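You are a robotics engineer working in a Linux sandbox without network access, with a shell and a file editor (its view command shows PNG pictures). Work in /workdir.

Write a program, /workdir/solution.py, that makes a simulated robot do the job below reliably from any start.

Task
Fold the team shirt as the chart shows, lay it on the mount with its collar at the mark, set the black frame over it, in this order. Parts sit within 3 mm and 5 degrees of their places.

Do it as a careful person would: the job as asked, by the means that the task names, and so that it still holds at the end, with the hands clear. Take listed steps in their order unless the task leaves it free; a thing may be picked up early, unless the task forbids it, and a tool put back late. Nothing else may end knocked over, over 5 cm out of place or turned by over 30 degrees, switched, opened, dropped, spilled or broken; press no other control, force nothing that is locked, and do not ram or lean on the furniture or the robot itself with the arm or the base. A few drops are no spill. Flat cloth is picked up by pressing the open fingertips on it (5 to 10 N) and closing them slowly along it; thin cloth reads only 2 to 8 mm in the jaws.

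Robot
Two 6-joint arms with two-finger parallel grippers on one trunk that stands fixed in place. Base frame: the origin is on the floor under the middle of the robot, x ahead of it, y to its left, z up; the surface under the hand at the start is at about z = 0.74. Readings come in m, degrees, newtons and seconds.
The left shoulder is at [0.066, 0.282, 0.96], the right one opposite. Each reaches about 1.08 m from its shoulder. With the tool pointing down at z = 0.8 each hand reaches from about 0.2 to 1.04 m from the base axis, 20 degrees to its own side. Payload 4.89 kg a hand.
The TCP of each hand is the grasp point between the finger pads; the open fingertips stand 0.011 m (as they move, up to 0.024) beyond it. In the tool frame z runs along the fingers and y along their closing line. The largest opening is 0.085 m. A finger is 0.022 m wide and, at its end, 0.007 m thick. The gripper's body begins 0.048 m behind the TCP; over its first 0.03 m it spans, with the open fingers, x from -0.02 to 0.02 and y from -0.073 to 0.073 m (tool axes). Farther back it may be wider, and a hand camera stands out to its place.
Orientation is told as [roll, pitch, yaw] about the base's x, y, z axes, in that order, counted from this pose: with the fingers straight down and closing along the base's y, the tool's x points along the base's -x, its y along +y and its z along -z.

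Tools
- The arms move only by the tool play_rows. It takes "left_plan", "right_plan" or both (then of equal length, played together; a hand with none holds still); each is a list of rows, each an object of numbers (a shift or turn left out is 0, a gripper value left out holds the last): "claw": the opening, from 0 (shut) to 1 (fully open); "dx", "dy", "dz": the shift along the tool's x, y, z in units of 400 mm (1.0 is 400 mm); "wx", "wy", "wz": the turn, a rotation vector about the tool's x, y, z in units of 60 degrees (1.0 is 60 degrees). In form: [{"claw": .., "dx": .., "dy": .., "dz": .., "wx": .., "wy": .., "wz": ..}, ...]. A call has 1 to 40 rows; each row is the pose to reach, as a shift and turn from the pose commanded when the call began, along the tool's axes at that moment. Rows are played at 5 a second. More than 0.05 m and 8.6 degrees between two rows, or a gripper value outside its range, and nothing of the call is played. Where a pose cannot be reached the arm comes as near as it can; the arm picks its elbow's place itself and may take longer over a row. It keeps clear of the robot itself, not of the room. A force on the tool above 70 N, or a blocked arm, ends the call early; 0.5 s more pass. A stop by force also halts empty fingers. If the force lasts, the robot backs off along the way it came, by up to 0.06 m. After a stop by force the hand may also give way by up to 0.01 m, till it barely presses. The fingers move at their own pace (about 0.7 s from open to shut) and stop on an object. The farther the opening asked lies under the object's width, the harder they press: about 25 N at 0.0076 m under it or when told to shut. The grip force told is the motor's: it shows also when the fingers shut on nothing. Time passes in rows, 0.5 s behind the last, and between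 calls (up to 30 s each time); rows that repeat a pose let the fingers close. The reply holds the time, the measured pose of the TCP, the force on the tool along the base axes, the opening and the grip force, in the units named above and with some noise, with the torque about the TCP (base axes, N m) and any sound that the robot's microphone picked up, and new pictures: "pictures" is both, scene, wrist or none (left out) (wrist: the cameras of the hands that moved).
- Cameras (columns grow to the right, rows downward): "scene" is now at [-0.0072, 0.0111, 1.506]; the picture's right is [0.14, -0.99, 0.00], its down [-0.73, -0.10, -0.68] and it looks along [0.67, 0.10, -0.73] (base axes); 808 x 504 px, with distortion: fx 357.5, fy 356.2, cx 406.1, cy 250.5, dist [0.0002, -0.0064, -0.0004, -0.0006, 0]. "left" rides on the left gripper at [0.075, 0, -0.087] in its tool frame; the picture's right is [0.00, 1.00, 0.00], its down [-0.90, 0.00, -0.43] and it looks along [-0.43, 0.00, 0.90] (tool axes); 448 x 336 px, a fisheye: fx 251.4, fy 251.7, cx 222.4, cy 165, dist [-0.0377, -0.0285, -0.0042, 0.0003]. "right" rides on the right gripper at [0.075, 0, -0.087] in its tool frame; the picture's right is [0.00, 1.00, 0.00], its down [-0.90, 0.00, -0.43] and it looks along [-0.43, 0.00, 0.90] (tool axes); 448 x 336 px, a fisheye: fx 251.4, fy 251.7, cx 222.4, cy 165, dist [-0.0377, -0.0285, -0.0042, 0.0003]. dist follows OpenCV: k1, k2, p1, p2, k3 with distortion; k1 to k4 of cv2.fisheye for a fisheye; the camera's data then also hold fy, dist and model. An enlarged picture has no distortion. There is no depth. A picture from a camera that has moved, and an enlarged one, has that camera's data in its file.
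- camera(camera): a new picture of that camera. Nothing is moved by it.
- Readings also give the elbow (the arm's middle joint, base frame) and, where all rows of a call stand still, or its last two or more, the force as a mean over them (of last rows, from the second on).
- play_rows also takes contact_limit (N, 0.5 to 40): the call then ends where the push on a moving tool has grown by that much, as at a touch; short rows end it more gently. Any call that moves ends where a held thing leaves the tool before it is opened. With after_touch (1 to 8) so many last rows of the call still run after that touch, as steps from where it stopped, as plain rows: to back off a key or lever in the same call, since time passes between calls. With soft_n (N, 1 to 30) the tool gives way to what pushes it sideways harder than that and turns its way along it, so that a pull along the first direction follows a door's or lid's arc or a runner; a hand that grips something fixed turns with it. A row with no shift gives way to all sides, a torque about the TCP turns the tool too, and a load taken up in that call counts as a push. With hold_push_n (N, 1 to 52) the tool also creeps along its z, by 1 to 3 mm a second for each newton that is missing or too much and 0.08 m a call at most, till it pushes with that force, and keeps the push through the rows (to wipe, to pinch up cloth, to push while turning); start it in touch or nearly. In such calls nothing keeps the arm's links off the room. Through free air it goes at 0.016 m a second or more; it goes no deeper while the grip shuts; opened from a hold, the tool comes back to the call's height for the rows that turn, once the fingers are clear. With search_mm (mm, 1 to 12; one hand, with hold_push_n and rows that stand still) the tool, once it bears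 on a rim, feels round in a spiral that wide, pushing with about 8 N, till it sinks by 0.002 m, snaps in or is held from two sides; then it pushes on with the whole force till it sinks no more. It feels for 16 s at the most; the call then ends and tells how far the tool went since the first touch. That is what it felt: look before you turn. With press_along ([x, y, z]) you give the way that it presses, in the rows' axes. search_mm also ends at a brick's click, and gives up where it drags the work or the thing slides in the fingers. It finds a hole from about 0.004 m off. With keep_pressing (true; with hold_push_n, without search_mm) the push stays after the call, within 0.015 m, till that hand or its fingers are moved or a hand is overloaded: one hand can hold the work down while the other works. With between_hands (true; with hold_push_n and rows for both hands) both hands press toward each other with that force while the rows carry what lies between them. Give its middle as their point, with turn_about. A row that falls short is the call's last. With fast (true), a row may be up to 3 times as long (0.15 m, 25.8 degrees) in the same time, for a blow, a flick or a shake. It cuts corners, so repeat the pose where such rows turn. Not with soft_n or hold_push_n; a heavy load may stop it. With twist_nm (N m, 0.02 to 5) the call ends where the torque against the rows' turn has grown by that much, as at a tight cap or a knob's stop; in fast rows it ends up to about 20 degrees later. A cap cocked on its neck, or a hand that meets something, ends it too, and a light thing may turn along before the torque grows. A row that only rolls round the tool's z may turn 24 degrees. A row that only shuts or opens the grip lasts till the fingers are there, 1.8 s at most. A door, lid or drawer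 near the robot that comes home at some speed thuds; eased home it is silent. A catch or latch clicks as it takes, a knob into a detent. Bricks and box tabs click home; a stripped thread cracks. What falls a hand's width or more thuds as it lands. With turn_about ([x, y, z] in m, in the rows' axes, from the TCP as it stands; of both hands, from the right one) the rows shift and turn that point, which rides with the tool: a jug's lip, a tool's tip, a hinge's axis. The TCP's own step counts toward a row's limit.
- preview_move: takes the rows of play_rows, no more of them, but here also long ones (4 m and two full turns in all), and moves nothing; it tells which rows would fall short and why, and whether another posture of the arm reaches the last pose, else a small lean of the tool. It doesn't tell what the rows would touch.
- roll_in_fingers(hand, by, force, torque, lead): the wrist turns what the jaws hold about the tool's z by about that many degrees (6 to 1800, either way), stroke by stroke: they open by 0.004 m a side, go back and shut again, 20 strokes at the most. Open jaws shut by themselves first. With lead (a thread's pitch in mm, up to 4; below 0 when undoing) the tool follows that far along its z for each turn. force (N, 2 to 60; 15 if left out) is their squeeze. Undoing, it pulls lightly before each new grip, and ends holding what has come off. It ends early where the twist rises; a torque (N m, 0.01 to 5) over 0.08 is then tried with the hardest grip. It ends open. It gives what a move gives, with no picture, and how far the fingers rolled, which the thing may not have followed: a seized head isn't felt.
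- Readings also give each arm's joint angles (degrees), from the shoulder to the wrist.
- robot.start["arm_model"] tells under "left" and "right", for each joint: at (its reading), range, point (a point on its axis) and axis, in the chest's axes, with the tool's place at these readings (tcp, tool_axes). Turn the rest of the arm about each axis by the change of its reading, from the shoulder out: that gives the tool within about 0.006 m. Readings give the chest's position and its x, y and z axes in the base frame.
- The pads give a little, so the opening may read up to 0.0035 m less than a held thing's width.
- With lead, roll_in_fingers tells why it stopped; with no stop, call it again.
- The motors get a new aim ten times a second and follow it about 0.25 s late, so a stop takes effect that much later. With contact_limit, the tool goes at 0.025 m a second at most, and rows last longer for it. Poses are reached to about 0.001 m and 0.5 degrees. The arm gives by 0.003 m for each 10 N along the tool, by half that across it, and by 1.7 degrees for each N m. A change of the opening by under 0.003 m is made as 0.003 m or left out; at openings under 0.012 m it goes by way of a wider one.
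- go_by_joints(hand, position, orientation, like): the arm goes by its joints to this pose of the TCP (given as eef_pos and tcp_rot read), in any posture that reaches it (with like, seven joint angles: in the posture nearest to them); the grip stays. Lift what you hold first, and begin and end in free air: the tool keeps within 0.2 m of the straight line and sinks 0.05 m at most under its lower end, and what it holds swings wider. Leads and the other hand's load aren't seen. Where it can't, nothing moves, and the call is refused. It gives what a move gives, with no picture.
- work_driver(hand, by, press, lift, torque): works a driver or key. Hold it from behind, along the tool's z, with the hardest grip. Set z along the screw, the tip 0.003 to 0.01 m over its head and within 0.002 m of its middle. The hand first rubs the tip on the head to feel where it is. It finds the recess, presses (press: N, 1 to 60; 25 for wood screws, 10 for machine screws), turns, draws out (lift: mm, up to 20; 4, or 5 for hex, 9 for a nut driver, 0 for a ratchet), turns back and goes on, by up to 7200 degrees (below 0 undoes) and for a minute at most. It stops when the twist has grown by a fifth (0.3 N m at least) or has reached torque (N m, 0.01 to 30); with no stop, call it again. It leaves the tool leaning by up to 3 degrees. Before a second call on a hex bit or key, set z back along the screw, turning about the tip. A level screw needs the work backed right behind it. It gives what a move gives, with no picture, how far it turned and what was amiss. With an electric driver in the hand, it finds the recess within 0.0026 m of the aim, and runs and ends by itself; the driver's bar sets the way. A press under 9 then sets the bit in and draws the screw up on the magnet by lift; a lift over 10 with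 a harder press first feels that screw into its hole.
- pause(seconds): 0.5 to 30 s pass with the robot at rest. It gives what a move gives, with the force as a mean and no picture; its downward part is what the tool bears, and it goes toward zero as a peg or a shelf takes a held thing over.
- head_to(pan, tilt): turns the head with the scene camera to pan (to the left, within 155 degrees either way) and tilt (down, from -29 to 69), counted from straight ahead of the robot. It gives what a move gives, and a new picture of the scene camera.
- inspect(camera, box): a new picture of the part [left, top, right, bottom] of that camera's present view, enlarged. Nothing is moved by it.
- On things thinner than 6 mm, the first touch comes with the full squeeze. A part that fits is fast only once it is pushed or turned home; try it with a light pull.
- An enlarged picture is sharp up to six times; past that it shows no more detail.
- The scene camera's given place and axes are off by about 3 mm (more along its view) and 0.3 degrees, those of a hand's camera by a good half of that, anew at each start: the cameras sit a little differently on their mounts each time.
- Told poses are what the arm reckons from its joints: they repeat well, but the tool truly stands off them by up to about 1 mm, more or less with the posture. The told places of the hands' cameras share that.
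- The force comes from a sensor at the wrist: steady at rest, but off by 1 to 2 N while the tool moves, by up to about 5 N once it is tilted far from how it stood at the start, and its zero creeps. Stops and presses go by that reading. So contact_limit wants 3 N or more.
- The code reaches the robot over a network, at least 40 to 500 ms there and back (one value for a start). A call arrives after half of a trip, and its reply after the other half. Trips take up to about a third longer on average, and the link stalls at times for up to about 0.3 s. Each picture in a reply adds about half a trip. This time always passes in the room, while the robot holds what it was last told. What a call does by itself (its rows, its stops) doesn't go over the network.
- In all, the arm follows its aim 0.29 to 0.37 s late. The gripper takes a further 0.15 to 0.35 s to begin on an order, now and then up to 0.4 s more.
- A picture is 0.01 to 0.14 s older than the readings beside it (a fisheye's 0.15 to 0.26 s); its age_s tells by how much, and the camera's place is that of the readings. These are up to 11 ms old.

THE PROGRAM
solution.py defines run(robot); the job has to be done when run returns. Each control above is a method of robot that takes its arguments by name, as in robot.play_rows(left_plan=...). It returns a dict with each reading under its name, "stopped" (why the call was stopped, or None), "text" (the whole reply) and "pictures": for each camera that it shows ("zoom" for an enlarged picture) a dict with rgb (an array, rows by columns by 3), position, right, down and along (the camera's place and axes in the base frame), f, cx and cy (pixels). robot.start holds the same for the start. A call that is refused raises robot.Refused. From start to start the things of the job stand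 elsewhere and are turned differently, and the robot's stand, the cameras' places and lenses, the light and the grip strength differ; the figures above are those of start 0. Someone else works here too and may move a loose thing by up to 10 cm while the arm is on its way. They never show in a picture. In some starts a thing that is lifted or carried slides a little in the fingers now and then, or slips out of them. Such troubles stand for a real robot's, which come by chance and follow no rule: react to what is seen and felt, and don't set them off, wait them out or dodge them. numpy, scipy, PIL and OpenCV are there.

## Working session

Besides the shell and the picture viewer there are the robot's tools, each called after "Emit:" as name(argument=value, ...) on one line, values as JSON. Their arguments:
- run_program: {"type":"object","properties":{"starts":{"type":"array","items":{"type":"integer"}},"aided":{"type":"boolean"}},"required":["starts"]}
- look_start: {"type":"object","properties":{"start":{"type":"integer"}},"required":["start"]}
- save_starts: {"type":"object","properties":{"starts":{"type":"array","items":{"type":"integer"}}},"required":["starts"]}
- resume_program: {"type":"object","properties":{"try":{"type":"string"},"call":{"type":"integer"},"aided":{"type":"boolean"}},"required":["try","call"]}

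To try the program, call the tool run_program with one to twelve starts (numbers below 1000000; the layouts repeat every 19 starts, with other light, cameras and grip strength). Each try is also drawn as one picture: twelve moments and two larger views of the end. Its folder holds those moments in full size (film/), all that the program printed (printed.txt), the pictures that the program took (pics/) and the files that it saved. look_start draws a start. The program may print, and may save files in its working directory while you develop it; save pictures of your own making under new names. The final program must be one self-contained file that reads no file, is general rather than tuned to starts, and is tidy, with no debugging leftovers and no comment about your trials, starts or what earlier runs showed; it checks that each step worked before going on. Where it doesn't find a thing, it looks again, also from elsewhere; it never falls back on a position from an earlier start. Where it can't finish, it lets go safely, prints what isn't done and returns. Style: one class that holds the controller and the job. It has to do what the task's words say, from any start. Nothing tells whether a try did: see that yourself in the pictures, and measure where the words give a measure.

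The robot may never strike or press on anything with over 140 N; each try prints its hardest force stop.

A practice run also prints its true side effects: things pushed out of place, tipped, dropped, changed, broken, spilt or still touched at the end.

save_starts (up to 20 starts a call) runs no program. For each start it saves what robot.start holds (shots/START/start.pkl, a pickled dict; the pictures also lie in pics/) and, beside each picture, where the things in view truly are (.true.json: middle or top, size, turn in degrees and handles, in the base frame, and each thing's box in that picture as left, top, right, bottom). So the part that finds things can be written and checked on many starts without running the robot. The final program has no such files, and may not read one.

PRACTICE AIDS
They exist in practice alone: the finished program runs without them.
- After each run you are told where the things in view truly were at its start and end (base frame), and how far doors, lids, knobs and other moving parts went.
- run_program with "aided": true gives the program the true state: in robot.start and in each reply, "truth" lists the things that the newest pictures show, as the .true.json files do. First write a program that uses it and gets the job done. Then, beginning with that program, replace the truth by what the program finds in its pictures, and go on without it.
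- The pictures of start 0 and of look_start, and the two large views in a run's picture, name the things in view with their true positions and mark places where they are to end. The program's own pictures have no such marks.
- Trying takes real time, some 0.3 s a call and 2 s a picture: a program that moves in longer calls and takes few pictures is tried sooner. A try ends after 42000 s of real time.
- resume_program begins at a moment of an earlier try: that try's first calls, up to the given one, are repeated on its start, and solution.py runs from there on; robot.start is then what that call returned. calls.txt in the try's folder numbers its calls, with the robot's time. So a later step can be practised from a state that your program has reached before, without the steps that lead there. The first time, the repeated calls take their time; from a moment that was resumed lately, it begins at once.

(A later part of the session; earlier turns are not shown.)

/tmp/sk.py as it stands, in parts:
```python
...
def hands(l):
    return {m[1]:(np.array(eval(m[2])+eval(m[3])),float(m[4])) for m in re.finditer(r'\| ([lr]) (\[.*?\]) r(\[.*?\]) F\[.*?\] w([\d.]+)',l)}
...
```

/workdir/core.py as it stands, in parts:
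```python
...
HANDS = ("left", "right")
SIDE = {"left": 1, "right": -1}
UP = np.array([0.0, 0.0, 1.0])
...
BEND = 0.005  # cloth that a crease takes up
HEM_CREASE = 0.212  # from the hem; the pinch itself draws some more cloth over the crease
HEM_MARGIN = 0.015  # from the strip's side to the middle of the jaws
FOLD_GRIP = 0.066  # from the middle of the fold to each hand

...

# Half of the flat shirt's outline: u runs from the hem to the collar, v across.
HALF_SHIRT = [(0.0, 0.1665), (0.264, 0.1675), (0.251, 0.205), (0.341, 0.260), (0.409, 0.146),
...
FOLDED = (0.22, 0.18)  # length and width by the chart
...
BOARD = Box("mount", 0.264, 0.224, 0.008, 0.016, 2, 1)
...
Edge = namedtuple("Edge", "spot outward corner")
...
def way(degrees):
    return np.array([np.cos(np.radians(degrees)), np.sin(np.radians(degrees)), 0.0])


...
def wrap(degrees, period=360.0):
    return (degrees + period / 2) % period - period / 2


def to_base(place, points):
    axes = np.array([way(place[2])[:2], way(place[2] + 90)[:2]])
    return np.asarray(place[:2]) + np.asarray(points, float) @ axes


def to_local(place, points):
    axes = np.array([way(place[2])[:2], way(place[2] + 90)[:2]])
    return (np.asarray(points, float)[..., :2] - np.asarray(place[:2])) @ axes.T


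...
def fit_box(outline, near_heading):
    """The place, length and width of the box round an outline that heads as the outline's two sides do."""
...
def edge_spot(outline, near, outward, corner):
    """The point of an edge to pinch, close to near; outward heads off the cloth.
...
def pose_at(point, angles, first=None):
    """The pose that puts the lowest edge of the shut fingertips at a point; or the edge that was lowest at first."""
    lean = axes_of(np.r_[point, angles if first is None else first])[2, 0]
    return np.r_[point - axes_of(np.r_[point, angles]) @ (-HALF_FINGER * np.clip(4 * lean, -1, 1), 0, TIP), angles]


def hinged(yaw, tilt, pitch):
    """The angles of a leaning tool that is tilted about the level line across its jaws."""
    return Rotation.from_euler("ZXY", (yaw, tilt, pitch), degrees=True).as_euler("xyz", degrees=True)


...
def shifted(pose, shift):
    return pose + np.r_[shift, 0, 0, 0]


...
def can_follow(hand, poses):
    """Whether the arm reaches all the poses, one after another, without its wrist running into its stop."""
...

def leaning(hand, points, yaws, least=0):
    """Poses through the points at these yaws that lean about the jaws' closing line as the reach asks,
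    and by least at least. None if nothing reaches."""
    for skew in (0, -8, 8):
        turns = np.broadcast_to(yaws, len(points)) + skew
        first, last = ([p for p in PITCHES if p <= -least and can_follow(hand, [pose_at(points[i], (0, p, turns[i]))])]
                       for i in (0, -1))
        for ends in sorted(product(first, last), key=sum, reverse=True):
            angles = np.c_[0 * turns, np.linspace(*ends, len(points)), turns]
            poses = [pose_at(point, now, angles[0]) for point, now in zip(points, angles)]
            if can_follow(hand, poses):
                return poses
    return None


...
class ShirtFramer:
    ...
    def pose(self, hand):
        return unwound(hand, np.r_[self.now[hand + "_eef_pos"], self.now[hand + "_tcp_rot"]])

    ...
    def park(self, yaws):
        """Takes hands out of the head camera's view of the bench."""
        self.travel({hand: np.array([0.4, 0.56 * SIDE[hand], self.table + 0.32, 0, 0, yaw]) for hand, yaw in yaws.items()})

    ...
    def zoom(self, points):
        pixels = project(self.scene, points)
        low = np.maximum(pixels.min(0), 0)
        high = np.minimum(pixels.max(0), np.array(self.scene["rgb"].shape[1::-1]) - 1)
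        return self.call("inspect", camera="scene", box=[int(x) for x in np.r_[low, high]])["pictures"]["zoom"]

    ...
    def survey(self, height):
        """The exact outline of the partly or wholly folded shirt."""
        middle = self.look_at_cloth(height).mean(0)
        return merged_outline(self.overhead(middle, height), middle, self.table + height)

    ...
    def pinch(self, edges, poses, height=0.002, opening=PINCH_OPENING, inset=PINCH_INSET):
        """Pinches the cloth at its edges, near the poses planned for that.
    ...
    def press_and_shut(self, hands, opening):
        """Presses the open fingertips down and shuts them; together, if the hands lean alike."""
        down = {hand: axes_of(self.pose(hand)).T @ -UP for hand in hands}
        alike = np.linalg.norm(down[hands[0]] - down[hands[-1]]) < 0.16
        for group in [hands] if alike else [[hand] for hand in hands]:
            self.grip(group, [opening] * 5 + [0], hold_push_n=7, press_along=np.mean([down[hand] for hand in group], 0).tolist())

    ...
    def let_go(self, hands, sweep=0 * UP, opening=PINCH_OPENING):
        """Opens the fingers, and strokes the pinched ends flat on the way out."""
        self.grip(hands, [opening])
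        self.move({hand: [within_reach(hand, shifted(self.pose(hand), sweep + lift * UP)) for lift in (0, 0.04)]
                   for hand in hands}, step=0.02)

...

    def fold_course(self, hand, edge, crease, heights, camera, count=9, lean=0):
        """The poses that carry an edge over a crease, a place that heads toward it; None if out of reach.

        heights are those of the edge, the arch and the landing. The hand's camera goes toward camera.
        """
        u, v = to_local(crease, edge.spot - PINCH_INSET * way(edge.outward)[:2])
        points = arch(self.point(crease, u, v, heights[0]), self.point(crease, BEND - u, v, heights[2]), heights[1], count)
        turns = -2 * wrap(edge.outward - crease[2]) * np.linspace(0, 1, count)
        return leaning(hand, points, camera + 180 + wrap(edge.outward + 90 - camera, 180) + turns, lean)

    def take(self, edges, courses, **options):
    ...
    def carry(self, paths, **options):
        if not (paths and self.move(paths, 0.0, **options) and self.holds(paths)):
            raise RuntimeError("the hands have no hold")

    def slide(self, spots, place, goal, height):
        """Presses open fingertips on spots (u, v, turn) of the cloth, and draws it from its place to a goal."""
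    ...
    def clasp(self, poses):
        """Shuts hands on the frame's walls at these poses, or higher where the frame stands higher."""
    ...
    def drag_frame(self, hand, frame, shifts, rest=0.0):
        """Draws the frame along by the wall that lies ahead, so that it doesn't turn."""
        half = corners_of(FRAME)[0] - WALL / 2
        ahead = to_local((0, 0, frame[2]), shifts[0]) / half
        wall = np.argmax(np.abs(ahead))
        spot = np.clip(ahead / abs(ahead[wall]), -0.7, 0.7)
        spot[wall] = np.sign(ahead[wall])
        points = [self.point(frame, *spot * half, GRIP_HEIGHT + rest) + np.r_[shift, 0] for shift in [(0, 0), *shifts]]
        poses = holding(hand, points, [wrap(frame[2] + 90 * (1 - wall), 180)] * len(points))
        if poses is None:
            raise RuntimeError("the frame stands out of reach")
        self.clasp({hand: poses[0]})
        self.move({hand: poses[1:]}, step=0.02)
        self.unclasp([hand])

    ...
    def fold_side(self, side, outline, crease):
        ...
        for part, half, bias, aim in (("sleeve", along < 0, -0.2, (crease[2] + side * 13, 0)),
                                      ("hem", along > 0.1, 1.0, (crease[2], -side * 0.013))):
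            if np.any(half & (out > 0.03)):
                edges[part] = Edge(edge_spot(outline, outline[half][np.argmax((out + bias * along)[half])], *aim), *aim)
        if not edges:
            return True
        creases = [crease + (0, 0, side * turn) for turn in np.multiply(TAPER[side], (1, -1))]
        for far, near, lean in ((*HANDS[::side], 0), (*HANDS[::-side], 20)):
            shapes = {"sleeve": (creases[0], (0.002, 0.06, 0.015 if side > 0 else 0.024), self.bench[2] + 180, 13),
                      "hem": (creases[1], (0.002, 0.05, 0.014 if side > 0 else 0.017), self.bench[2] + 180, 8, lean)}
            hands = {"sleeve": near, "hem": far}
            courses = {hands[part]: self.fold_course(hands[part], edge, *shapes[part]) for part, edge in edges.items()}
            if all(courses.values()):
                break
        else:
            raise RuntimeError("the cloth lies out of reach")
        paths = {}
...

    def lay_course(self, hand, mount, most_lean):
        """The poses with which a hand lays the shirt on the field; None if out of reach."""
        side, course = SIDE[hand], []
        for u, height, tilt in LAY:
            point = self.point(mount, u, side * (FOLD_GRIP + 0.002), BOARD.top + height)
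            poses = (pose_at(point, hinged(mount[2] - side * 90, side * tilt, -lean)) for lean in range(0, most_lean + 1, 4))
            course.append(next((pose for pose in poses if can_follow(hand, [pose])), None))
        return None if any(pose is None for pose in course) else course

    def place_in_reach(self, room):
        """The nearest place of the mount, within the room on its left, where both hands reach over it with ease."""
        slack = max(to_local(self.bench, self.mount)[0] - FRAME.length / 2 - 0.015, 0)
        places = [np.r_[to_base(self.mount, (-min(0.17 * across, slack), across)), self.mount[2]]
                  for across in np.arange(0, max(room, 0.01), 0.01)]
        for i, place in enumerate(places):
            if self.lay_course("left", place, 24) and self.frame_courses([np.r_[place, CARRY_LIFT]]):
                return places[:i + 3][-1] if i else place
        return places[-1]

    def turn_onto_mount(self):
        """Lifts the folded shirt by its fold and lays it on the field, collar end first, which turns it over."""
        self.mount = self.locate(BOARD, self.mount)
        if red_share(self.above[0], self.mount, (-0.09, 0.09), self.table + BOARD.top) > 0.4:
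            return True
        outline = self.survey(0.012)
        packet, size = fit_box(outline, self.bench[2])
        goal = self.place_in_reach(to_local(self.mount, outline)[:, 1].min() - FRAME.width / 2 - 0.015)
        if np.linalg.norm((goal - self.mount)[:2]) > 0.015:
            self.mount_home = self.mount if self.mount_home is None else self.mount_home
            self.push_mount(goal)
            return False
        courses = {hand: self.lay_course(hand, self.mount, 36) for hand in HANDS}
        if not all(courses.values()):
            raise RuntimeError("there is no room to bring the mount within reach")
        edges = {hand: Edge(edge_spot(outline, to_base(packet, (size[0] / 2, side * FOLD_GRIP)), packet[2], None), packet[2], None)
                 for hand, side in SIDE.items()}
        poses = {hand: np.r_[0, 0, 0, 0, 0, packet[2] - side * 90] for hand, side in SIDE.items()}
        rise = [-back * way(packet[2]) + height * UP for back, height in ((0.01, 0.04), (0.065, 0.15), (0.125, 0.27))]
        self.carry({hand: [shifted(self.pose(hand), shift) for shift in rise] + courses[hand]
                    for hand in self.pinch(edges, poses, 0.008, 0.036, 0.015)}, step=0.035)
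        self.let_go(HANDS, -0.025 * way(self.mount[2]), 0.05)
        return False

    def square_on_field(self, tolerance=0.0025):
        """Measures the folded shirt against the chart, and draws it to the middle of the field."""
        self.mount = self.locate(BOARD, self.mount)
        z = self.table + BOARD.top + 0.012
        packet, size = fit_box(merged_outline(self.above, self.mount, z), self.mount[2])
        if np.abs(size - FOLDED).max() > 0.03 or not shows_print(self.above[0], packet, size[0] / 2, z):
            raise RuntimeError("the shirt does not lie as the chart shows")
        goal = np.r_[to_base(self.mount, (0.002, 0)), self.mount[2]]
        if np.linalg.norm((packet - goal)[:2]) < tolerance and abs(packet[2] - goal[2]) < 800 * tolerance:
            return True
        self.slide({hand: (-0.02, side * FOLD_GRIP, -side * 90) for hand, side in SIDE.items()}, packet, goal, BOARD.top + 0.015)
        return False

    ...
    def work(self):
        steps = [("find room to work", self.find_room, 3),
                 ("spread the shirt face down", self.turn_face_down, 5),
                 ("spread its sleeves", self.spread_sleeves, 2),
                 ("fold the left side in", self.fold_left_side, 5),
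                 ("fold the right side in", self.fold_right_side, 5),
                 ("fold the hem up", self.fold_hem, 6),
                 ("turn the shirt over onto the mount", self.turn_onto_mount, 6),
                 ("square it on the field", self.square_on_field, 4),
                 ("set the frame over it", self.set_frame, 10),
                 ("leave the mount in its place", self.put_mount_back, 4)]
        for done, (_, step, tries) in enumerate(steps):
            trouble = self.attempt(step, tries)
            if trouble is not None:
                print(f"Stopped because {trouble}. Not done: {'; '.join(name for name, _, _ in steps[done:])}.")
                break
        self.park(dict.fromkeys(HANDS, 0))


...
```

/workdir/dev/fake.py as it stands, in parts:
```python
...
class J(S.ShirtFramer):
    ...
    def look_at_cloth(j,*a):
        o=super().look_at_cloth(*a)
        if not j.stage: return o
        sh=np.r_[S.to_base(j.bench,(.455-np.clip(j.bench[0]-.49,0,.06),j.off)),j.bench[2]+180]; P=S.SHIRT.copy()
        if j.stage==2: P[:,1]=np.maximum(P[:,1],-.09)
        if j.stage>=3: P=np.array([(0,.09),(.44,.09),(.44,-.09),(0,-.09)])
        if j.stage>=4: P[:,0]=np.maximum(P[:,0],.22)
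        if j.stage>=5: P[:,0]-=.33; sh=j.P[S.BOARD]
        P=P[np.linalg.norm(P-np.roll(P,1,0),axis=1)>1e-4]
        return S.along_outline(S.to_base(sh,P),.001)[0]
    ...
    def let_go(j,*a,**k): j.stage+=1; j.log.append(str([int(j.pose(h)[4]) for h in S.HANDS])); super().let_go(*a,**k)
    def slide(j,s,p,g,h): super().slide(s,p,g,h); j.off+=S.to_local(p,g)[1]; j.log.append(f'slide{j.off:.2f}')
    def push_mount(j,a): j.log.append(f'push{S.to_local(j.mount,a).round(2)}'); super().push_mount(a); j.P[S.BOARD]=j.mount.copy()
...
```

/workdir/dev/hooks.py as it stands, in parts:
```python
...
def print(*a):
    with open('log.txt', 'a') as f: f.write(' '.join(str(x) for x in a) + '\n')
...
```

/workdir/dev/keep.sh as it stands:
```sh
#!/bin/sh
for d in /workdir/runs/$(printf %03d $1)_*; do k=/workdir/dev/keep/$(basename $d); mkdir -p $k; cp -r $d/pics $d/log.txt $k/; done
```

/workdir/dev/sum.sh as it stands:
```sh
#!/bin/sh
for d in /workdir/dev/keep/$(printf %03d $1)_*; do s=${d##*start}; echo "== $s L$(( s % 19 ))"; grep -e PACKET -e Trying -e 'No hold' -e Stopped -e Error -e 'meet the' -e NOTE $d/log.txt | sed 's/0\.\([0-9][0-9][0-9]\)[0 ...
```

View /tmp/m.png

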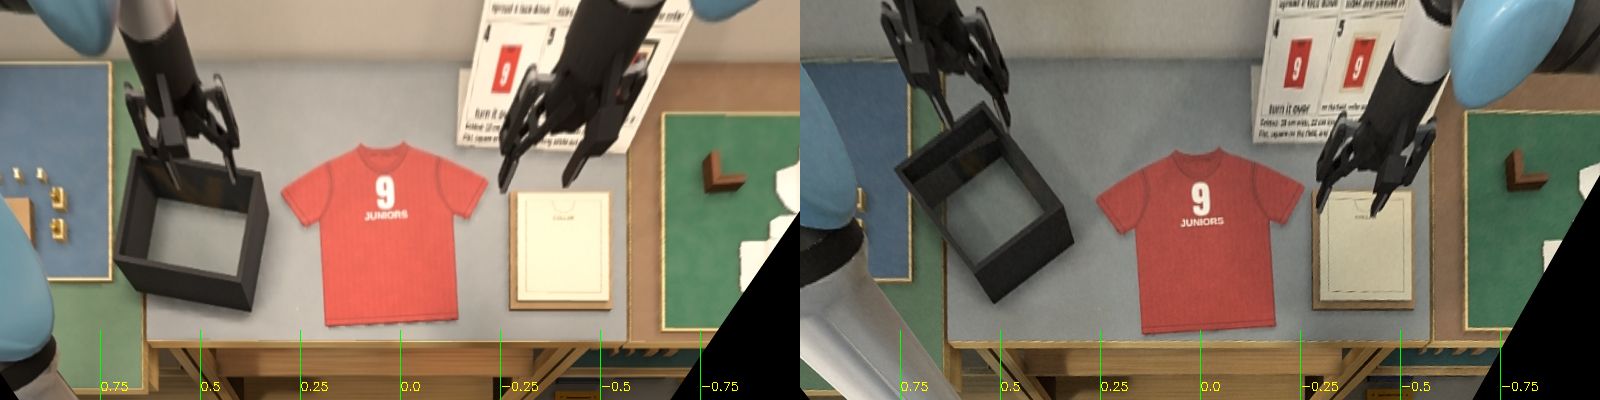

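```bash
cd /workdir && python3 - <<'E'
s=open('core.py').read()
def rep(a,b):
    global s
    assert s.count(a)==1,(s.count(a),a)
    s=s.replace(a,b)
rep(s[s.index("FOLD_GRIP = 0.066"):s.index("# Half of the flat shirt's outline")],
'''END_GRIP = 0.069  # from the middle of the folded shirt to each hand
SCOOP = (14, 0.036, 0.014)  # tilt, opening and inset that set one finger on the bench and one on the folded shirt

# The open end's way over the mount: how far past its middle, and how high over it.
LAY = [(-0.12, 0.25), (-0.12, 0.25), (-0.12, 0.19), (-0.06, 0.16), (0.01, 0.10), (0.055, 0.04), (0.075, 0.014), (0.115, 0.014)]

# The creases of the sides give way a little toward both ends. So they are laid with a taper:
# degrees toward the shoulder and toward the hem, for the left and the right side.
TAPER = {1: (1.0, 0.0), -1: (3.0, 0.0)}

''')
rep('''        alike = np.linalg.norm(down[hands[0]] - down[hands[-1]]) < 0.16''','''        alike = abs(down[hands[0]][0] - down[hands[-1]][0]) < 0.16''')
rep(s[s.index("    def lay_course"):s.index("    def place_in_reach")],
'''    def draw_from_edge(self):
        """Draws the folded shirt far enough onto the bench for a finger to stand before its open end."""
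        outline = self.survey(0.012)
        gap = to_local(self.bench, outline)[:, 0].min()
        if gap > 0.015:
            return True
        packet, size = fit_box(outline, self.bench[2])
        goal = np.r_[to_base(self.bench, (0.035 + FOLDED[0] - size[0] / 2, to_local(self.bench, packet)[1])), self.bench[2]]
        self.slide({hand: (0.02, side * 0.066, -side * 90) for hand, side in SIDE.items()}, packet, goal, 0.018)
        return False

    def lay_course(self, hand, mount, most_lean, half=END_GRIP):
        """The poses with which a hand lays the shirt on the field; None if out of reach."""
        side, course = SIDE[hand], []
        for u, height in LAY:
            point = self.point(mount, u, side * half, BOARD.top + height)
            poses = (pose_at(point, hinged(mount[2] - side * 90, side * lean / 2, -lean), 0 * UP) for lean in range(0, most_lean + 1, 4))
            course.append(next((pose for pose in poses if can_follow(hand, [pose])), None))
        return None if any(pose is None for pose in course) else course

''')
rep('''self.lay_course("left", place, 24)''','''self.lay_course("left", place, 20)''')
rep('''"""Lifts the folded shirt by its fold and lays it on the field, collar end first, which turns it over."""''',
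    '''"""Lifts the folded shirt by its open end and lays it on the field, fold first, which turns it over."""''')
rep(s[s.index("        courses = {hand: self.lay_course(hand, self.mount, 36)"):s.index("    def square_on_field")],
'''        if not self.lay_course("left", self.mount, 32):
            raise RuntimeError("there is no room to bring the mount within reach")
        tilt, opening, inset = SCOOP
        edges, poses = {}, {}
        for hand, side in SIDE.items():
            aim = (packet[2] + 180, -side * 0.017)
            edges[hand] = Edge(edge_spot(outline, to_base(packet, (0.01 - size[0] / 2, side * END_GRIP)), *aim), *aim)
            poses[hand] = np.r_[0, 0, 0, hinged(packet[2] - side * 90, side * tilt, 0)]
        if not self.pinch(edges, poses, 0.008, opening, inset):
            raise RuntimeError("the hands got no hold on the open end")
        half = np.linalg.norm((self.pose("left") - self.pose("right"))[:2]) / 2 + 0.001
        rise = [ahead * way(packet[2]) + height * UP for ahead, height in ((0.01, 0.04), (0.065, 0.15), (0.15, 0.26))]
        self.carry({hand: [shifted(self.pose(hand), shift) for shift in rise] + self.lay_course(hand, self.mount, 44, half)[:-1]
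                    for hand in HANDS}, step=0.035)
        self.let_go(HANDS, (LAY[-1][0] - LAY[-2][0]) * way(self.mount[2]), 0.05)
        return False

''')
rep("side * FOLD_GRIP, -side * 90","side * 0.066, -side * 90")
rep('''        self.clasp({hand: poses[0]})
''','''        self.park({other: 0 for other in HANDS if other != hand})
        self.clasp({hand: poses[0]})
''')
open('core.py','w').write(s)
E
sed -i 's/def slide(j,s,p,g,h): super().slide(s,p,g,h);/fw=0\n    def slide(j,s,p,g,h): super().slide(s,p,g,h); j.fw+=S.to_local(p,g)[0];/; s/(.455-np.clip(j.bench\[0\]-.49,0,.06),j.off)/(.455+j.fw-np.clip(j.bench[0]-.49,0,.06),j.off)/' dev/fake.py
python3 dev/fake.py; grep -n 'let_go<fold_hem' dev/keep/016_start4{56,64,61,87}/log.txt | cut -c1-100; sed -n 88,94p runs/016_start464/calls.txt | cut -c1-150
```

```text
0 ; 390.8 ; [0,0] [-8,0] [0,-4] [0,0] push[-0.01  0.08] [-11,0] drag carry[0,0] drag
1 ; 395.3 ; [0,0] [-24,0] [0,-4] [0,0] push[-0.03  0.19] [-11,0] drag carry[0,0] drag
2 ; 392.1 ; [0,0] [-20,0] [0,-4] [0,0] push[-0.03  0.17] [-11,0] drag carry[0,0] drag
3 ; 388.2 ; [0,0] [0,0] [0,0] [0,0] push[-0.01  0.06] [-8,0] drag carry[0,0] drag
4 ; 393.3 ; [0,0] [0,0] [0,-28] [0,0] push[-0.01  0.05] [-11,0] drag carry[0,0] drag
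5 ; 395.7 ; [0,0] [-4,0] [0,-20] [0,0] push[-0.01  0.07] [-8,0] drag carry[0,0] drag
6 ; 391.6 ; [0,0] [0,0] [0,-8] [0,0] push[-0.01  0.06] [-11,0] drag carry[0,0] drag
7 ; 394.5 ; [0,0] [0,0] [0,-20] [0,0] push[-0.01  0.03] [-11,0] drag carry[0,0] drag
8 ; 395.9 ; [0,0] [0,0] [0,-32] [0,0] push[-0.01  0.04] [-8,0] drag carry[0,0] drag
9 ; 392.7 ; [0,0] [-12,0] [0,-8] [0,0] push[-0.02  0.1 ] [-8,0] drag carry[0,0] drag
10 ; 392.1 ; [0,0] [0,0] [0,-16] [0,0] push[-0.01  0.05] [-11,0] drag carry[0,0] drag
11 ; 456.9 ; drag [-8,0] [0,-20] [0,-4] slide0.14 [0,0] push[-0.06  0.38] [-8,0] drag carry[0,0] drag
12 ; 395.6 ; [0,0] [-16,0] [0,-16] [0,0] push[-0.03  0.18] [-15,0] drag carry[0,0] drag
13 ; 392.4 ; [0,0] [-8,0] [0,0] [0,0] push[-0.03  0.16] [-8,0] drag carry[0,0] drag
14 ; 395.9 ; [0,0] [-4,0] [0,-20] [0,0] push[-0.02  0.12] [-8,0] drag carry[0,0] drag
15 ; 420.5 ; [0,0] [-4,0] [0,-32] slide-0.13 [0,0] push[-0.01  0.05] [-23,0] drag carry[0,0] drag
16 ; 391.1 ; [0,0] [-12,0] [0,-4] [0,0] push[-0.02  0.12] [-8,0] drag carry[0,0] drag
17 ; 392.1 ; [0,0] [-12,0] [0,-8] [0,0] push[-0.02  0.12] [-8,0] drag carry[0,0] drag
18 ; 395.7 ; [0,0] [-20,0] [0,-8] [0,0] push[-0.03  0.19] [-11,0] drag carry[0,0] drag
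dev/keep/016_start456/log.txt:116:#88 play_rows grip<let_go<fold_hem t=202.5 wall=1744 | l [0.5222,0
dev/keep/016_start456/log.txt:117:#89 play_rows let_go<fold_hem<attempt t=204.1 wall=1768 | l [0.503
dev/keep/016_start464/log.txt:116:#88 play_rows grip<let_go<fold_hem t=205.6 wall=1703 | l [0.5318,0
dev/keep/016_start464/log.txt:117:#89 play_rows let_go<fold_hem<attempt t=207.3 wall=1736 | l [0.511
dev/keep/016_start461/log.txt:117:#88 play_rows grip<let_go<fold_hem t=210.1 wall=1822 | l [0.5438,0
dev/keep/016_start461/log.txt:118:#89 play_rows let_go<fold_hem<attempt t=212.0 wall=1846 | l [0.523
dev/keep/016_start487/log.txt:115:#87 play_rows grip<let_go<fold_hem t=205.0 wall=1711 | l [0.5507,0
dev/keep/016_start487/log.txt:116:#88 play_rows let_go<fold_hem<attempt t=206.8 wall=1748 | l [0.530
88 205.6 s play_rows
89 207.3 s play_rows
90 212.0 s play_rows
91 213.2 s head_to
92 213.6 s inspect
93 215.2 s play_rows
94 221.0 s play_rows
```

```bash
cd /workdir && python3 - <<'E'
s=open('core.py').read()
def rep(a,b):
    global s
    assert s.count(a)==1,(s.count(a),a)
    s=s.replace(a,b)
rep('''def leaning(hand, points, yaws, least=0):
    """Poses through the points at these yaws that lean''','''def leaning(hand, points, yaws, least=0, tilts=0):
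    """Poses through the points at these yaws and tilts that lean''')
rep('''            angles = np.c_[0 * turns, np.linspace(*ends, len(points)), turns]
''','''            angles = [hinged(*now) for now in np.broadcast(turns, tilts, np.linspace(*ends, len(points)))]
''')
rep('''count=9, lean=0):''','''count=9, lean=0, tilt=0):''')
rep('''        heights are those of the edge, the arch and the landing. The hand's camera goes toward camera.
''','''        heights are those of the edge, the arch and the landing. The hand's camera goes toward camera.
        At the top of the arch the wrist is tilted aside by tilt.
''')
rep('''        turns = -2 * wrap(edge.outward - crease[2]) * np.linspace(0, 1, count)
        return leaning(hand, points, camera + 180 + wrap(edge.outward + 90 - camera, 180) + turns, lean)
''','''        share = np.linspace(0, 1, count)
        yaws = camera + 180 + wrap(edge.outward + 90 - camera, 180) - 2 * wrap(edge.outward - crease[2]) * share
        return leaning(hand, points, yaws, lean, tilt * np.sin(np.pi * share))
''')
rep('''self.bench[2] + 180, 13),''','''self.bench[2] + 180, 13, 0, -22 * SIDE[near]),''')
rep('''                 ("turn the shirt over onto the mount"''','''                 ("draw the shirt off the bench's edge", self.draw_from_edge, 4),
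                 ("turn the shirt over onto the mount"''')
rep("HEM_CREASE = 0.212","HEM_CREASE = 0.210")
open('core.py','w').write(s)
E
cat > dev/x7.py <<'E'
def dev(robot):
    global SCOOP
    v = VAR % 4
    SCOOP = [(14, .036, .014), (22, .040, .015), (20, .044, .016), (8, .036, .014)][v]
    print('variant', v, SCOOP)
    J = ShirtFramer
    _carry, _grip = J.carry, J.grip
    def grip(j, hands, openings, **o):
        if v == 2 and 'hold_push_n' in o and openings[0] > .04: openings = [.044] * 5 + [.032] * 4 + [.022] * 4 + [0]
        return _grip(j, hands, openings, **o)
    def snap(j):
        c = (j.pose('left') + j.pose('right'))[:3] / 2
        j.zoom([c + (0, .16, .05), c + (0, -.16, .05), np.r_[c[0] - .12, c[1], .74], np.r_[c[0] + .1, c[1], .74]])
    def carry(j, paths, **o):
        if o.get('step') != .035: return _carry(j, paths, **o)
        snap(j)
        for a, b in ((0, 2), (2, 5), (5, 99)):
            _carry(j, {h: p[a:b] for h, p in paths.items()}, **o); snap(j)
    J.carry, J.grip = carry, grip
    J.set_frame = J.put_mount_back = lambda j: True
    J(robot).work()
E
python3 dev/fake.py; ./mk x7
```

```text
0 ; 431.7 ; [0,0] [-8,0] [0,-4] [0,0] slide0.00 push[-0.01  0.08] [-11,0] drag carry[0,0] drag
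1 ; 436.6 ; [0,0] [-24,0] [0,-4] [0,0] slide-0.00 push[-0.03  0.19] [-11,0] drag carry[0,0] drag
2 ; 432.8 ; [0,0] [-20,0] [0,-4] [0,0] slide0.00 push[-0.03  0.17] [-11,0] drag carry[0,0] drag
3 ; 429.1 ; [0,0] [0,0] [0,0] [0,0] slide0.00 push[-0.01  0.06] [-8,0] drag carry[0,0] drag
4 ; 435.6 ; [0,0] [0,0] [0,-28] [0,0] slide-0.00 push[-0.01  0.05] [-11,0] drag carry[0,0] drag
5 ; 437.4 ; [0,0] [-4,0] [0,-20] [0,0] slide0.00 push[-0.01  0.07] [-8,0] drag carry[0,0] drag
6 ; 432.3 ; [0,0] [0,0] [0,-8] [0,0] slide-0.00 push[-0.01  0.06] [-11,0] drag carry[0,0] drag
7 ; 410.9 ; [0,0] [0,0] [0,-20] [0,0] push[-0.01  0.03] [-11,0] drag carry[0,0] drag
8 ; 438.0 ; [0,0] [0,0] [0,-32] [0,0] slide0.00 push[-0.01  0.04] [-8,0] drag carry[0,0] drag
9 ; 433.6 ; [0,0] [-12,0] [0,-8] [0,0] slide-0.00 push[-0.02  0.1 ] [-8,0] drag carry[0,0] drag
10 ; 408.5 ; [0,0] [0,0] [0,-16] [0,0] push[-0.01  0.05] [-11,0] drag carry[0,0] drag
11 ; 499.8 ; drag [-8,0] [0,-20] [0,-4] slide0.14 [0,0] slide0.14 push[-0.06  0.38] [-8,0] drag carry[0,0] drag
12 ; 437.9 ; [0,0] [-16,0] [0,-16] [0,0] slide0.00 push[-0.03  0.18] [-15,0] drag carry[0,0] drag
13 ; 433.1 ; [0,0] [-8,0] [0,0] [0,0] slide0.00 push[-0.03  0.16] [-8,0] drag carry[0,0] drag
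14 ; 437.8 ; [0,0] [-4,0] [0,-20] [0,0] slide-0.00 push[-0.02  0.12] [-8,0] drag carry[0,0] drag
15 ; 463.0 ; [0,0] [-4,0] [0,-32] slide-0.13 [0,0] slide-0.13 push[-0.01  0.05] [-23,0] drag carry[0,0] drag
16 ; 431.6 ; [0,0] [-12,0] [0,-4] [0,0] slide-0.00 push[-0.02  0.12] [-8,0] drag carry[0,0] drag
17 ; 433.0 ; [0,0] [-12,0] [0,-8] [0,0] slide-0.00 push[-0.02  0.12] [-8,0] drag carry[0,0] drag
18 ; 436.8 ; [0,0] [-20,0] [0,-8] [0,0] slide0.00 push[-0.03  0.19] [-11,0] drag carry[0,0] drag
```

Emit:
run_program(starts=[543,532,537,562,552,559,582,574,583,604,603,607], aided=true)

```text
start 543: the program ran to its end; ended at 565 s after 239 calls; force stops 0; side effects: none; picture: runs/017_start543/film.png
truly, at the start (base frame, m): red team shirt middle [0.834, -0.197, 0.742], its own corners (two of the hem, then the upper outer ends) [[0.61, -0.02, 0.742], [0.595, -0.353, 0.742], [0.937, -0.455, 0.743], [0.96, 0.05, 0.743]], the middle of its top edge [1.037, -0.207, 0.742], 100% lying open; black box frame middle [0.825, 0.264, 0.78], turned 164.0 degrees; shirt mount middle [0.737, -0.62, 0.748], turned -96.0 degrees
truly, at the end (base frame, m): red team shirt middle [0.713, -0.176, 0.765], its own corners (two of the hem, then the upper outer ends) [[0.843, -0.184, 0.775], [0.852, -0.27, 0.773], [0.755, -0.107, 0.769], [0.663, -0.139, 0.771]], the middle of its top edge [0.636, -0.04, 0.742], 40% lying open; black box frame middle [0.783, 0.334, 0.78], turned 162.0 degrees

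start 532: the program ran to its end; ended at 440 s after 188 calls; force stops 0; side effects: none; picture: runs/017_start532/film.png
truly, at the start (base frame, m): red team shirt middle [0.732, 0.012, 0.742], its own corners (two of the hem, then the upper outer ends) [[0.499, 0.178, 0.742], [0.5, -0.155, 0.742], [0.847, -0.24, 0.743], [0.845, 0.265, 0.743]], the middle of its top edge [0.934, 0.013, 0.742], 100% lying open; black box frame middle [0.742, 0.494, 0.78], turned -162.0 degrees; shirt mount middle [0.656, -0.415, 0.748], turned -93.0 degrees; shirt chart middle [1.016, -0.369, 0.873], turned -91.0 degrees
truly, at the end (base frame, m): red team shirt middle [0.602, -0.288, 0.764], its own corners (two of the hem, then the upper outer ends) [[0.754, -0.322, 0.772], [0.747, -0.377, 0.767], [0.623, -0.211, 0.772], [0.519, -0.259, 0.768]], the middle of its top edge [0.517, -0.151, 0.742], 40% lying open; black box frame middle [0.742, 0.494, 0.78], turned -162.0 degrees
truly, parts that move: white mailer left inner wall turns from 90 (shut) to 0 (open) degrees: -0 at the start, -0 to -0 on the way, -0 at the end; white mailer left outer wall turns from 90 (shut) to 0 (open) degrees: 0 at the start, 0 to 0 on the way, 0 at the end; white mailer left back ear turns from 90 (shut) to 0 (open) degrees: 0 at the start, 0 to 0 on the way, 0 at the end; white mailer left lid wing turns from 90 (shut) to 0 (open) degrees: 0 at the start, 0 to 0 on the way, 0 at the end

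start 537: the program ran to its end; ended at 411 s after 176 calls; force stops 0; side effects: none; picture: runs/017_start537/film.png
truly, at the start (base frame, m): red team shirt middle [0.763, 0.083, 0.742], its own corners (two of the hem, then the upper outer ends) [[0.52, 0.232, 0.742], [0.544, -0.1, 0.742], [0.896, -0.161, 0.743], [0.86, 0.343, 0.743]], the middle of its top edge [0.966, 0.097, 0.742], 100% lying open; black box frame middle [0.736, 0.557, 0.78], turned -51.0 degrees; shirt mount middle [0.717, -0.348, 0.748], turned -89.0 degrees
truly, at the end (base frame, m): red team shirt middle [0.681, -0.305, 0.775], its own corners (two of the hem, then the upper outer ends) [[0.789, -0.243, 0.767], [0.803, -0.308, 0.773], [0.647, -0.223, 0.781], [0.675, -0.319, 0.791]], the middle of its top edge [0.71, -0.383, 0.794], 29% lying open; black box frame middle [0.736, 0.557, 0.78], turned -51.0 degrees
truly, parts that move: white mailer left inner wall turns from 90 (shut) to 0 (open) degrees: -0 at the start, -0 to -0 on the way, -0 at the end; white mailer left wall top turns from 90 (shut) to 0 (open) degrees: -0 at the start, -0 to -0 on the way, -0 at the end; white mailer left outer wall turns from 90 (shut) to 0 (open) degrees: 0 at the start, 0 to 0 on the way, 0 at the end; white mailer left back ear turns from 90 (shut) to 0 (open) degrees: 0 at the start, 0 to 0 on the way, 0 at the end; white mailer left front ear turns from 90 (shut) to 0 (open) degrees: 0 at the start, 0 to 0 on the way, 0 at the end; white mailer left lid wing turns from 90 (shut) to 0 (open) degrees: 0 at the start, 0 to 0 on the way, 0 at the end

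start 562: the program ran to its end; ended at 574 s after 246 calls; force stops 0; side effects: none; picture: runs/017_start562/film.png
truly, at the start (base frame, m): red team shirt middle [0.834, -0.197, 0.742], its own corners (two of the hem, then the upper outer ends) [[0.61, -0.02, 0.742], [0.595, -0.352, 0.742], [0.937, -0.454, 0.743], [0.96, 0.05, 0.743]], the middle of its top edge [1.037, -0.206, 0.742], 100% lying open; black box frame middle [0.825, 0.265, 0.78], turned 164.0 degrees
truly, at the end (base frame, m): red team shirt middle [0.713, -0.18, 0.765], its own corners (two of the hem, then the upper outer ends) [[0.834, -0.21, 0.782], [0.847, -0.27, 0.773], [0.748, -0.114, 0.773], [0.639, -0.149, 0.774]], the middle of its top edge [0.647, -0.04, 0.742], 39% lying open; black box frame middle [0.812, 0.335, 0.78], turned 168.0 degrees

start 552: the program ran to its end; ended at 462 s after 189 calls; force stops 0; side effects: none; picture: runs/017_start552/film.png
truly, at the start (base frame, m): red team shirt middle [0.781, -0.073, 0.742], its own corners (two of the hem, then the upper outer ends) [[0.557, 0.103, 0.742], [0.542, -0.23, 0.742], [0.885, -0.33, 0.743], [0.906, 0.174, 0.743]], the middle of its top edge [0.984, -0.082, 0.742], 100% lying open; black box frame middle [0.775, 0.411, 0.78], turned -169.0 degrees; shirt mount middle [0.686, -0.497, 0.748], turned -95.0 degrees
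truly, at the end (base frame, m): red team shirt middle [0.644, -0.246, 0.765], its own corners (two of the hem, then the upper outer ends) [[0.776, -0.27, 0.77], [0.786, -0.354, 0.773], [0.673, -0.185, 0.774], [0.556, -0.214, 0.767]], the middle of its top edge [0.58, -0.106, 0.742], 39% lying open; black box frame middle [0.775, 0.411, 0.78], turned -169.0 degrees
truly, parts that move: white mailer left inner wall turns from 90 (shut) to 0 (open) degrees: -0 at the start, -0 to -0 on the way, -0 at the end; white mailer left back ear turns from 90 (shut) to 0 (open) degrees: 0 at the start, 0 to 0 on the way, 0 at the end; white mailer left lid wing turns from 90 (shut) to 0 (open) degrees: 0 at the start, 0 to 0 on the way, 0 at the end

start 559: the program ran to its end; ended at 443 s after 192 calls; force stops 0; side effects: none; picture: runs/017_start559/film.png
truly, at the start (base frame, m): red team shirt middle [0.752, 0.13, 0.742], its own corners (two of the hem, then the upper outer ends) [[0.499, 0.26, 0.742], [0.548, -0.069, 0.742], [0.903, -0.103, 0.743], [0.828, 0.396, 0.743]], the middle of its top edge [0.953, 0.16, 0.742], 100% lying open; black box frame middle [0.721, 0.566, 0.78], turned 95.0 degrees; shirt mount middle [0.74, -0.304, 0.748], turned -84.0 degrees
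truly, at the end (base frame, m): red team shirt middle [0.681, -0.249, 0.765], its own corners (two of the hem, then the upper outer ends) [[0.827, -0.228, 0.781], [0.844, -0.303, 0.777], [0.684, -0.178, 0.771], [0.602, -0.238, 0.768]], the middle of its top edge [0.576, -0.139, 0.742], 38% lying open; black box frame middle [0.721, 0.566, 0.78], turned 95.0 degrees
truly, parts that move: white mailer left inner wall turns from 90 (shut) to 0 (open) degrees: -0 at the start, -0 to -0 on the way, -0 at the end; white mailer left wall top turns from 90 (shut) to 0 (open) degrees: -0 at the start, -0 to -0 on the way, -0 at the end; white mailer left outer wall turns from 90 (shut) to 0 (open) degrees: 0 at the start, 0 to 0 on the way, 0 at the end; white mailer left back ear turns from 90 (shut) to 0 (open) degrees: 0 at the start, 0 to 0 on the way, 0 at the end; white mailer left front ear turns from 90 (shut) to 0 (open) degrees: 0 at the start, 0 to 0 on the way, 0 at the end; white mailer left lid wing turns from 90 (shut) to 0 (open) degrees: 0 at the start, 0 to 0 on the way, 0 at the end

start 582: the program ran to its end; ended at 472 s after 188 calls; force stops 0; side effects: none; picture: runs/017_start582/film.png
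truly, at the start (base frame, m): red team shirt middle [0.823, -0.032, 0.742], its own corners (two of the hem, then the upper outer ends) [[0.573, 0.108, 0.742], [0.611, -0.223, 0.742], [0.965, -0.269, 0.743], [0.908, 0.232, 0.743]], the middle of its top edge [1.024, -0.009, 0.742], 100% lying open; black box frame middle [0.821, 0.475, 0.78], turned -50.0 degrees; shirt mount middle [0.808, -0.428, 0.748], turned -87.0 degrees
truly, at the end (base frame, m): red team shirt middle [0.769, -0.275, 0.774], its own corners (two of the hem, then the upper outer ends) [[0.878, -0.209, 0.777], [0.899, -0.276, 0.773], [0.754, -0.21, 0.782], [0.762, -0.298, 0.779]], the middle of its top edge [0.817, -0.316, 0.791], 26% lying open; black box frame middle [0.821, 0.475, 0.78], turned -50.0 degrees
truly, parts that move: white mailer left inner wall turns from 90 (shut) to 0 (open) degrees: -0 at the start, -0 to -0 on the way, -0 at the end; white mailer left wall top turns from 90 (shut) to 0 (open) degrees: -0 at the start, -0 to -0 on the way, -0 at the end; white mailer left outer wall turns from 90 (shut) to 0 (open) degrees: 0 at the start, 0 to 0 on the way, 0 at the end; white mailer left back ear turns from 90 (shut) to 0 (open) degrees: 0 at the start, 0 to 0 on the way, 0 at the end; white mailer left front ear turns from 90 (shut) to 0 (open) degrees: 0 at the start, 0 to 0 on the way, 0 at the end; white mailer left lid wing turns from 90 (shut) to 0 (open) degrees: 0 at the start, 0 to 0 on the way, 0 at the end

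start 574: the program ran to its end; ended at 460 s after 192 calls; force stops 0; side effects: none; picture: runs/017_start574/film.png
truly, at the start (base frame, m): red team shirt middle [0.753, 0.114, 0.742], its own corners (two of the hem, then the upper outer ends) [[0.497, 0.239, 0.742], [0.553, -0.089, 0.742], [0.909, -0.116, 0.743], [0.824, 0.382, 0.743]], the middle of its top edge [0.953, 0.148, 0.742], 100% lying open; black box frame middle [0.629, 0.537, 0.78], turned -80.0 degrees; shirt mount middle [0.749, -0.32, 0.748], turned -83.0 degrees
truly, at the end (base frame, m): red team shirt middle [0.673, -0.233, 0.766], its own corners (two of the hem, then the upper outer ends) [[0.781, -0.193, 0.76], [0.822, -0.294, 0.781], [0.682, -0.154, 0.773], [0.581, -0.224, 0.768]], the middle of its top edge [0.565, -0.114, 0.742], 41% lying open; black box frame middle [0.629, 0.537, 0.78], turned -80.0 degrees
truly, parts that move: white mailer left inner wall turns from 90 (shut) to 0 (open) degrees: -0 at the start, -0 to -0 on the way, -0 at the end; white mailer left wall top turns from 90 (shut) to 0 (open) degrees: -0 at the start, -0 to -0 on the way, -0 at the end; white mailer left outer wall turns from 90 (shut) to 0 (open) degrees: 0 at the start, 0 to 0 on the way, 0 at the end; white mailer left back ear turns from 90 (shut) to 0 (open) degrees: 0 at the start, 0 to 0 on the way, 0 at the end; white mailer left front ear turns from 90 (shut) to 0 (open) degrees: 0 at the start, 0 to 0 on the way, 0 at the end; white mailer left lid wing turns from 90 (shut) to 0 (open) degrees: 0 at the start, 0 to 0 on the way, 0 at the end

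start 583: the program ran to its end; ended at 509 s after 188 calls; force stops 0; side effects: none; picture: runs/017_start583/film.png
truly, at the start (base frame, m): red team shirt middle [0.692, -0.099, 0.742], its own corners (two of the hem, then the upper outer ends) [[0.446, 0.047, 0.742], [0.475, -0.285, 0.742], [0.828, -0.341, 0.743], [0.784, 0.162, 0.743]], the middle of its top edge [0.894, -0.082, 0.742], 100% lying open; black box frame middle [0.656, 0.374, 0.78], turned 154.0 degrees; shirt mount middle [0.652, -0.531, 0.748], turned -88.0 degrees; shirt chart middle [1.012, -0.447, 0.873], turned -88.0 degrees
truly, at the end (base frame, m): red team shirt middle [0.572, -0.337, 0.765], its own corners (two of the hem, then the upper outer ends) [[0.708, -0.337, 0.766], [0.725, -0.39, 0.775], [0.596, -0.264, 0.771], [0.5, -0.309, 0.769]], the middle of its top edge [0.487, -0.21, 0.742], 38% lying open; black box frame middle [0.656, 0.374, 0.78], turned 154.0 degrees; brass clip middle [0.647, 0.699, 0.763], turned -88.0 degrees; shirt mount middle [0.629, -0.377, 0.748], turned -88.0 degrees
truly, parts that move: white mailer left inner wall turns from 90 (shut) to 0 (open) degrees: -0 at the start, -0 to -0 on the way, -0 at the end; white mailer left back ear turns from 90 (shut) to 0 (open) degrees: 0 at the start, 0 to 0 on the way, 0 at the end; white mailer left lid wing turns from 90 (shut) to 0 (open) degrees: 0 at the start, 0 to 0 on the way, 0 at the end

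start 604: the program ran to its end; ended at 516 s after 215 calls; force stops 0; side effects: none; picture: runs/017_start604/film.png
truly, at the start (base frame, m): red team shirt middle [0.83, 0.134, 0.742], its own corners (two of the hem, then the upper outer ends) [[0.573, 0.259, 0.742], [0.63, -0.07, 0.742], [0.986, -0.096, 0.743], [0.9, 0.402, 0.743]], the middle of its top edge [1.03, 0.168, 0.742], 100% lying open; black box frame middle [0.694, 0.605, 0.78], turned -160.0 degrees; shirt mount middle [0.826, -0.3, 0.748], turned -83.0 degrees
truly, at the end (base frame, m): red team shirt middle [0.733, -0.019, 0.752], its own corners (two of the hem, then the upper outer ends) [[0.61, -0.008, 0.742], [0.619, -0.064, 0.749], [0.724, 0.047, 0.756], [0.74, -0.071, 0.75]], the middle of its top edge [0.631, -0.031, 0.742], 25% lying open; black box frame middle [0.694, 0.605, 0.78], turned -160.0 degrees
truly, parts that move: white mailer left inner wall turns from 90 (shut) to 0 (open) degrees: -0 at the start, -0 to -0 on the way, -0 at the end; white mailer left wall top turns from 90 (shut) to 0 (open) degrees: -0 at the start, -0 to -0 on the way, -0 at the end; white mailer left outer wall turns from 90 (shut) to 0 (open) degrees: 0 at the start, 0 to 0 on the way, 0 at the end; white mailer left back ear turns from 90 (shut) to 0 (open) degrees: 0 at the start, 0 to 0 on the way, 0 at the end; white mailer left front ear turns from 90 (shut) to 0 (open) degrees: 0 at the start, 0 to 0 on the way, 0 at the end; white mailer left lid wing turns from 90 (shut) to 0 (open) degrees: 0 at the start, 0 to 0 on the way, 0 at the end

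start 603: the program ran to its end; ended at 438 s after 189 calls; force stops 0; side effects: none; picture: runs/017_start603/film.png
truly, at the start (base frame, m): red team shirt middle [0.776, 0.06, 0.742], its own corners (two of the hem, then the upper outer ends) [[0.52, 0.187, 0.742], [0.574, -0.141, 0.742], [0.93, -0.17, 0.743], [0.848, 0.328, 0.743]], the middle of its top edge [0.976, 0.093, 0.742], 100% lying open; black box frame middle [0.722, 0.523, 0.78], turned 163.0 degrees; shirt mount middle [0.769, -0.373, 0.748], turned -84.0 degrees
truly, at the end (base frame, m): red team shirt middle [0.689, -0.222, 0.764], its own corners (two of the hem, then the upper outer ends) [[0.833, -0.212, 0.777], [0.839, -0.288, 0.776], [0.701, -0.156, 0.774], [0.596, -0.224, 0.767]], the middle of its top edge [0.575, -0.106, 0.742], 41% lying open; black box frame middle [0.722, 0.523, 0.78], turned 163.0 degrees
truly, parts that move: white mailer left inner wall turns from 90 (shut) to 0 (open) degrees: -0 at the start, -0 to -0 on the way, -0 at the end; white mailer left wall top turns from 90 (shut) to 0 (open) degrees: -0 at the start, -0 to -0 on the way, -0 at the end; white mailer left outer wall turns from 90 (shut) to 0 (open) degrees: 0 at the start, 0 to 0 on the way, 0 at the end; white mailer left back ear turns from 90 (shut) to 0 (open) degrees: 0 at the start, 0 to 0 on the way, 0 at the end; white mailer left front ear turns from 90 (shut) to 0 (open) degrees: 0 at the start, 0 to 0 on the way, 0 at the end; white mailer left lid wing turns from 90 (shut) to 0 (open) degrees: 0 at the start, 0 to 0 on the way, 0 at the end

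start 607: the program ran to its end; ended at 430 s after 189 calls; force stops 0; side effects: none; picture: runs/017_start607/film.png
truly, at the start (base frame, m): red team shirt middle [0.748, -0.091, 0.742], its own corners (two of the hem, then the upper outer ends) [[0.512, 0.071, 0.742], [0.52, -0.262, 0.742], [0.868, -0.34, 0.743], [0.856, 0.164, 0.743]], the middle of its top edge [0.95, -0.086, 0.742], 100% lying open; black box frame middle [0.662, 0.394, 0.78], turned -14.0 degrees; shirt mount middle [0.741, -0.499, 0.748], turned -88.0 degrees
truly, at the end (base frame, m): red team shirt middle [0.667, -0.27, 0.764], its own corners (two of the hem, then the upper outer ends) [[0.816, -0.277, 0.775], [0.822, -0.336, 0.771], [0.688, -0.206, 0.775], [0.575, -0.255, 0.766]], the middle of its top edge [0.585, -0.142, 0.742], 38% lying open; black box frame middle [0.662, 0.394, 0.78], turned -14.0 degrees
truly, parts that move: white mailer left inner wall turns from 90 (shut) to 0 (open) degrees: -0 at the start, -0 to -0 on the way, -0 at the end; white mailer left wall top turns from 90 (shut) to 0 (open) degrees: -0 at the start, -0 to -0 on the way, -0 at the end; white mailer left outer wall turns from 90 (shut) to 0 (open) degrees: 0 at the start, 0 to 0 on the way, 0 at the end; white mailer left lid wing turns from 90 (shut) to 0 (open) degrees: 0 at the start, 0 to 0 on the way, 0 at the end
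```

```bash
cd /workdir; dev/keep.sh 17; for s in 532 537 552 582 574 603; do grep 'press_and_shut<pinch' dev/keep/017_start$s/log.txt | tail -1 | cut -c40-230; done; dev/sum.sh 17 | grep -v -e PACKET -e 'does not lie' | uniq; python3 dev/mont.py 4 440 $(for s in 532 537 582; do n=$(grep -c 'inspect' dev/keep/017_start$s/log.txt); k=$(grep 'inspect' dev/keep/017_start$s/log.txt | grep -n snap | head -1 | cut -d: -f1); for i in 0 1 2 3; do echo 17:$s:zoom:$((k-1+i)); done; done)
```

```text
== 532 L0
== 537 L5
== 543 L11
== 552 L1
== 559 L8
== 562 L11
== 574 L4
== 582 L12
== 583 L13
== 603 L14
== 604 L15
Trying again: there is no room to bring the mount within reach.
Stopped because there is no room to bring the mount within reach. Not done: turn the shirt over onto the mount; square it on the field; set the frame 
== 607 L18
```

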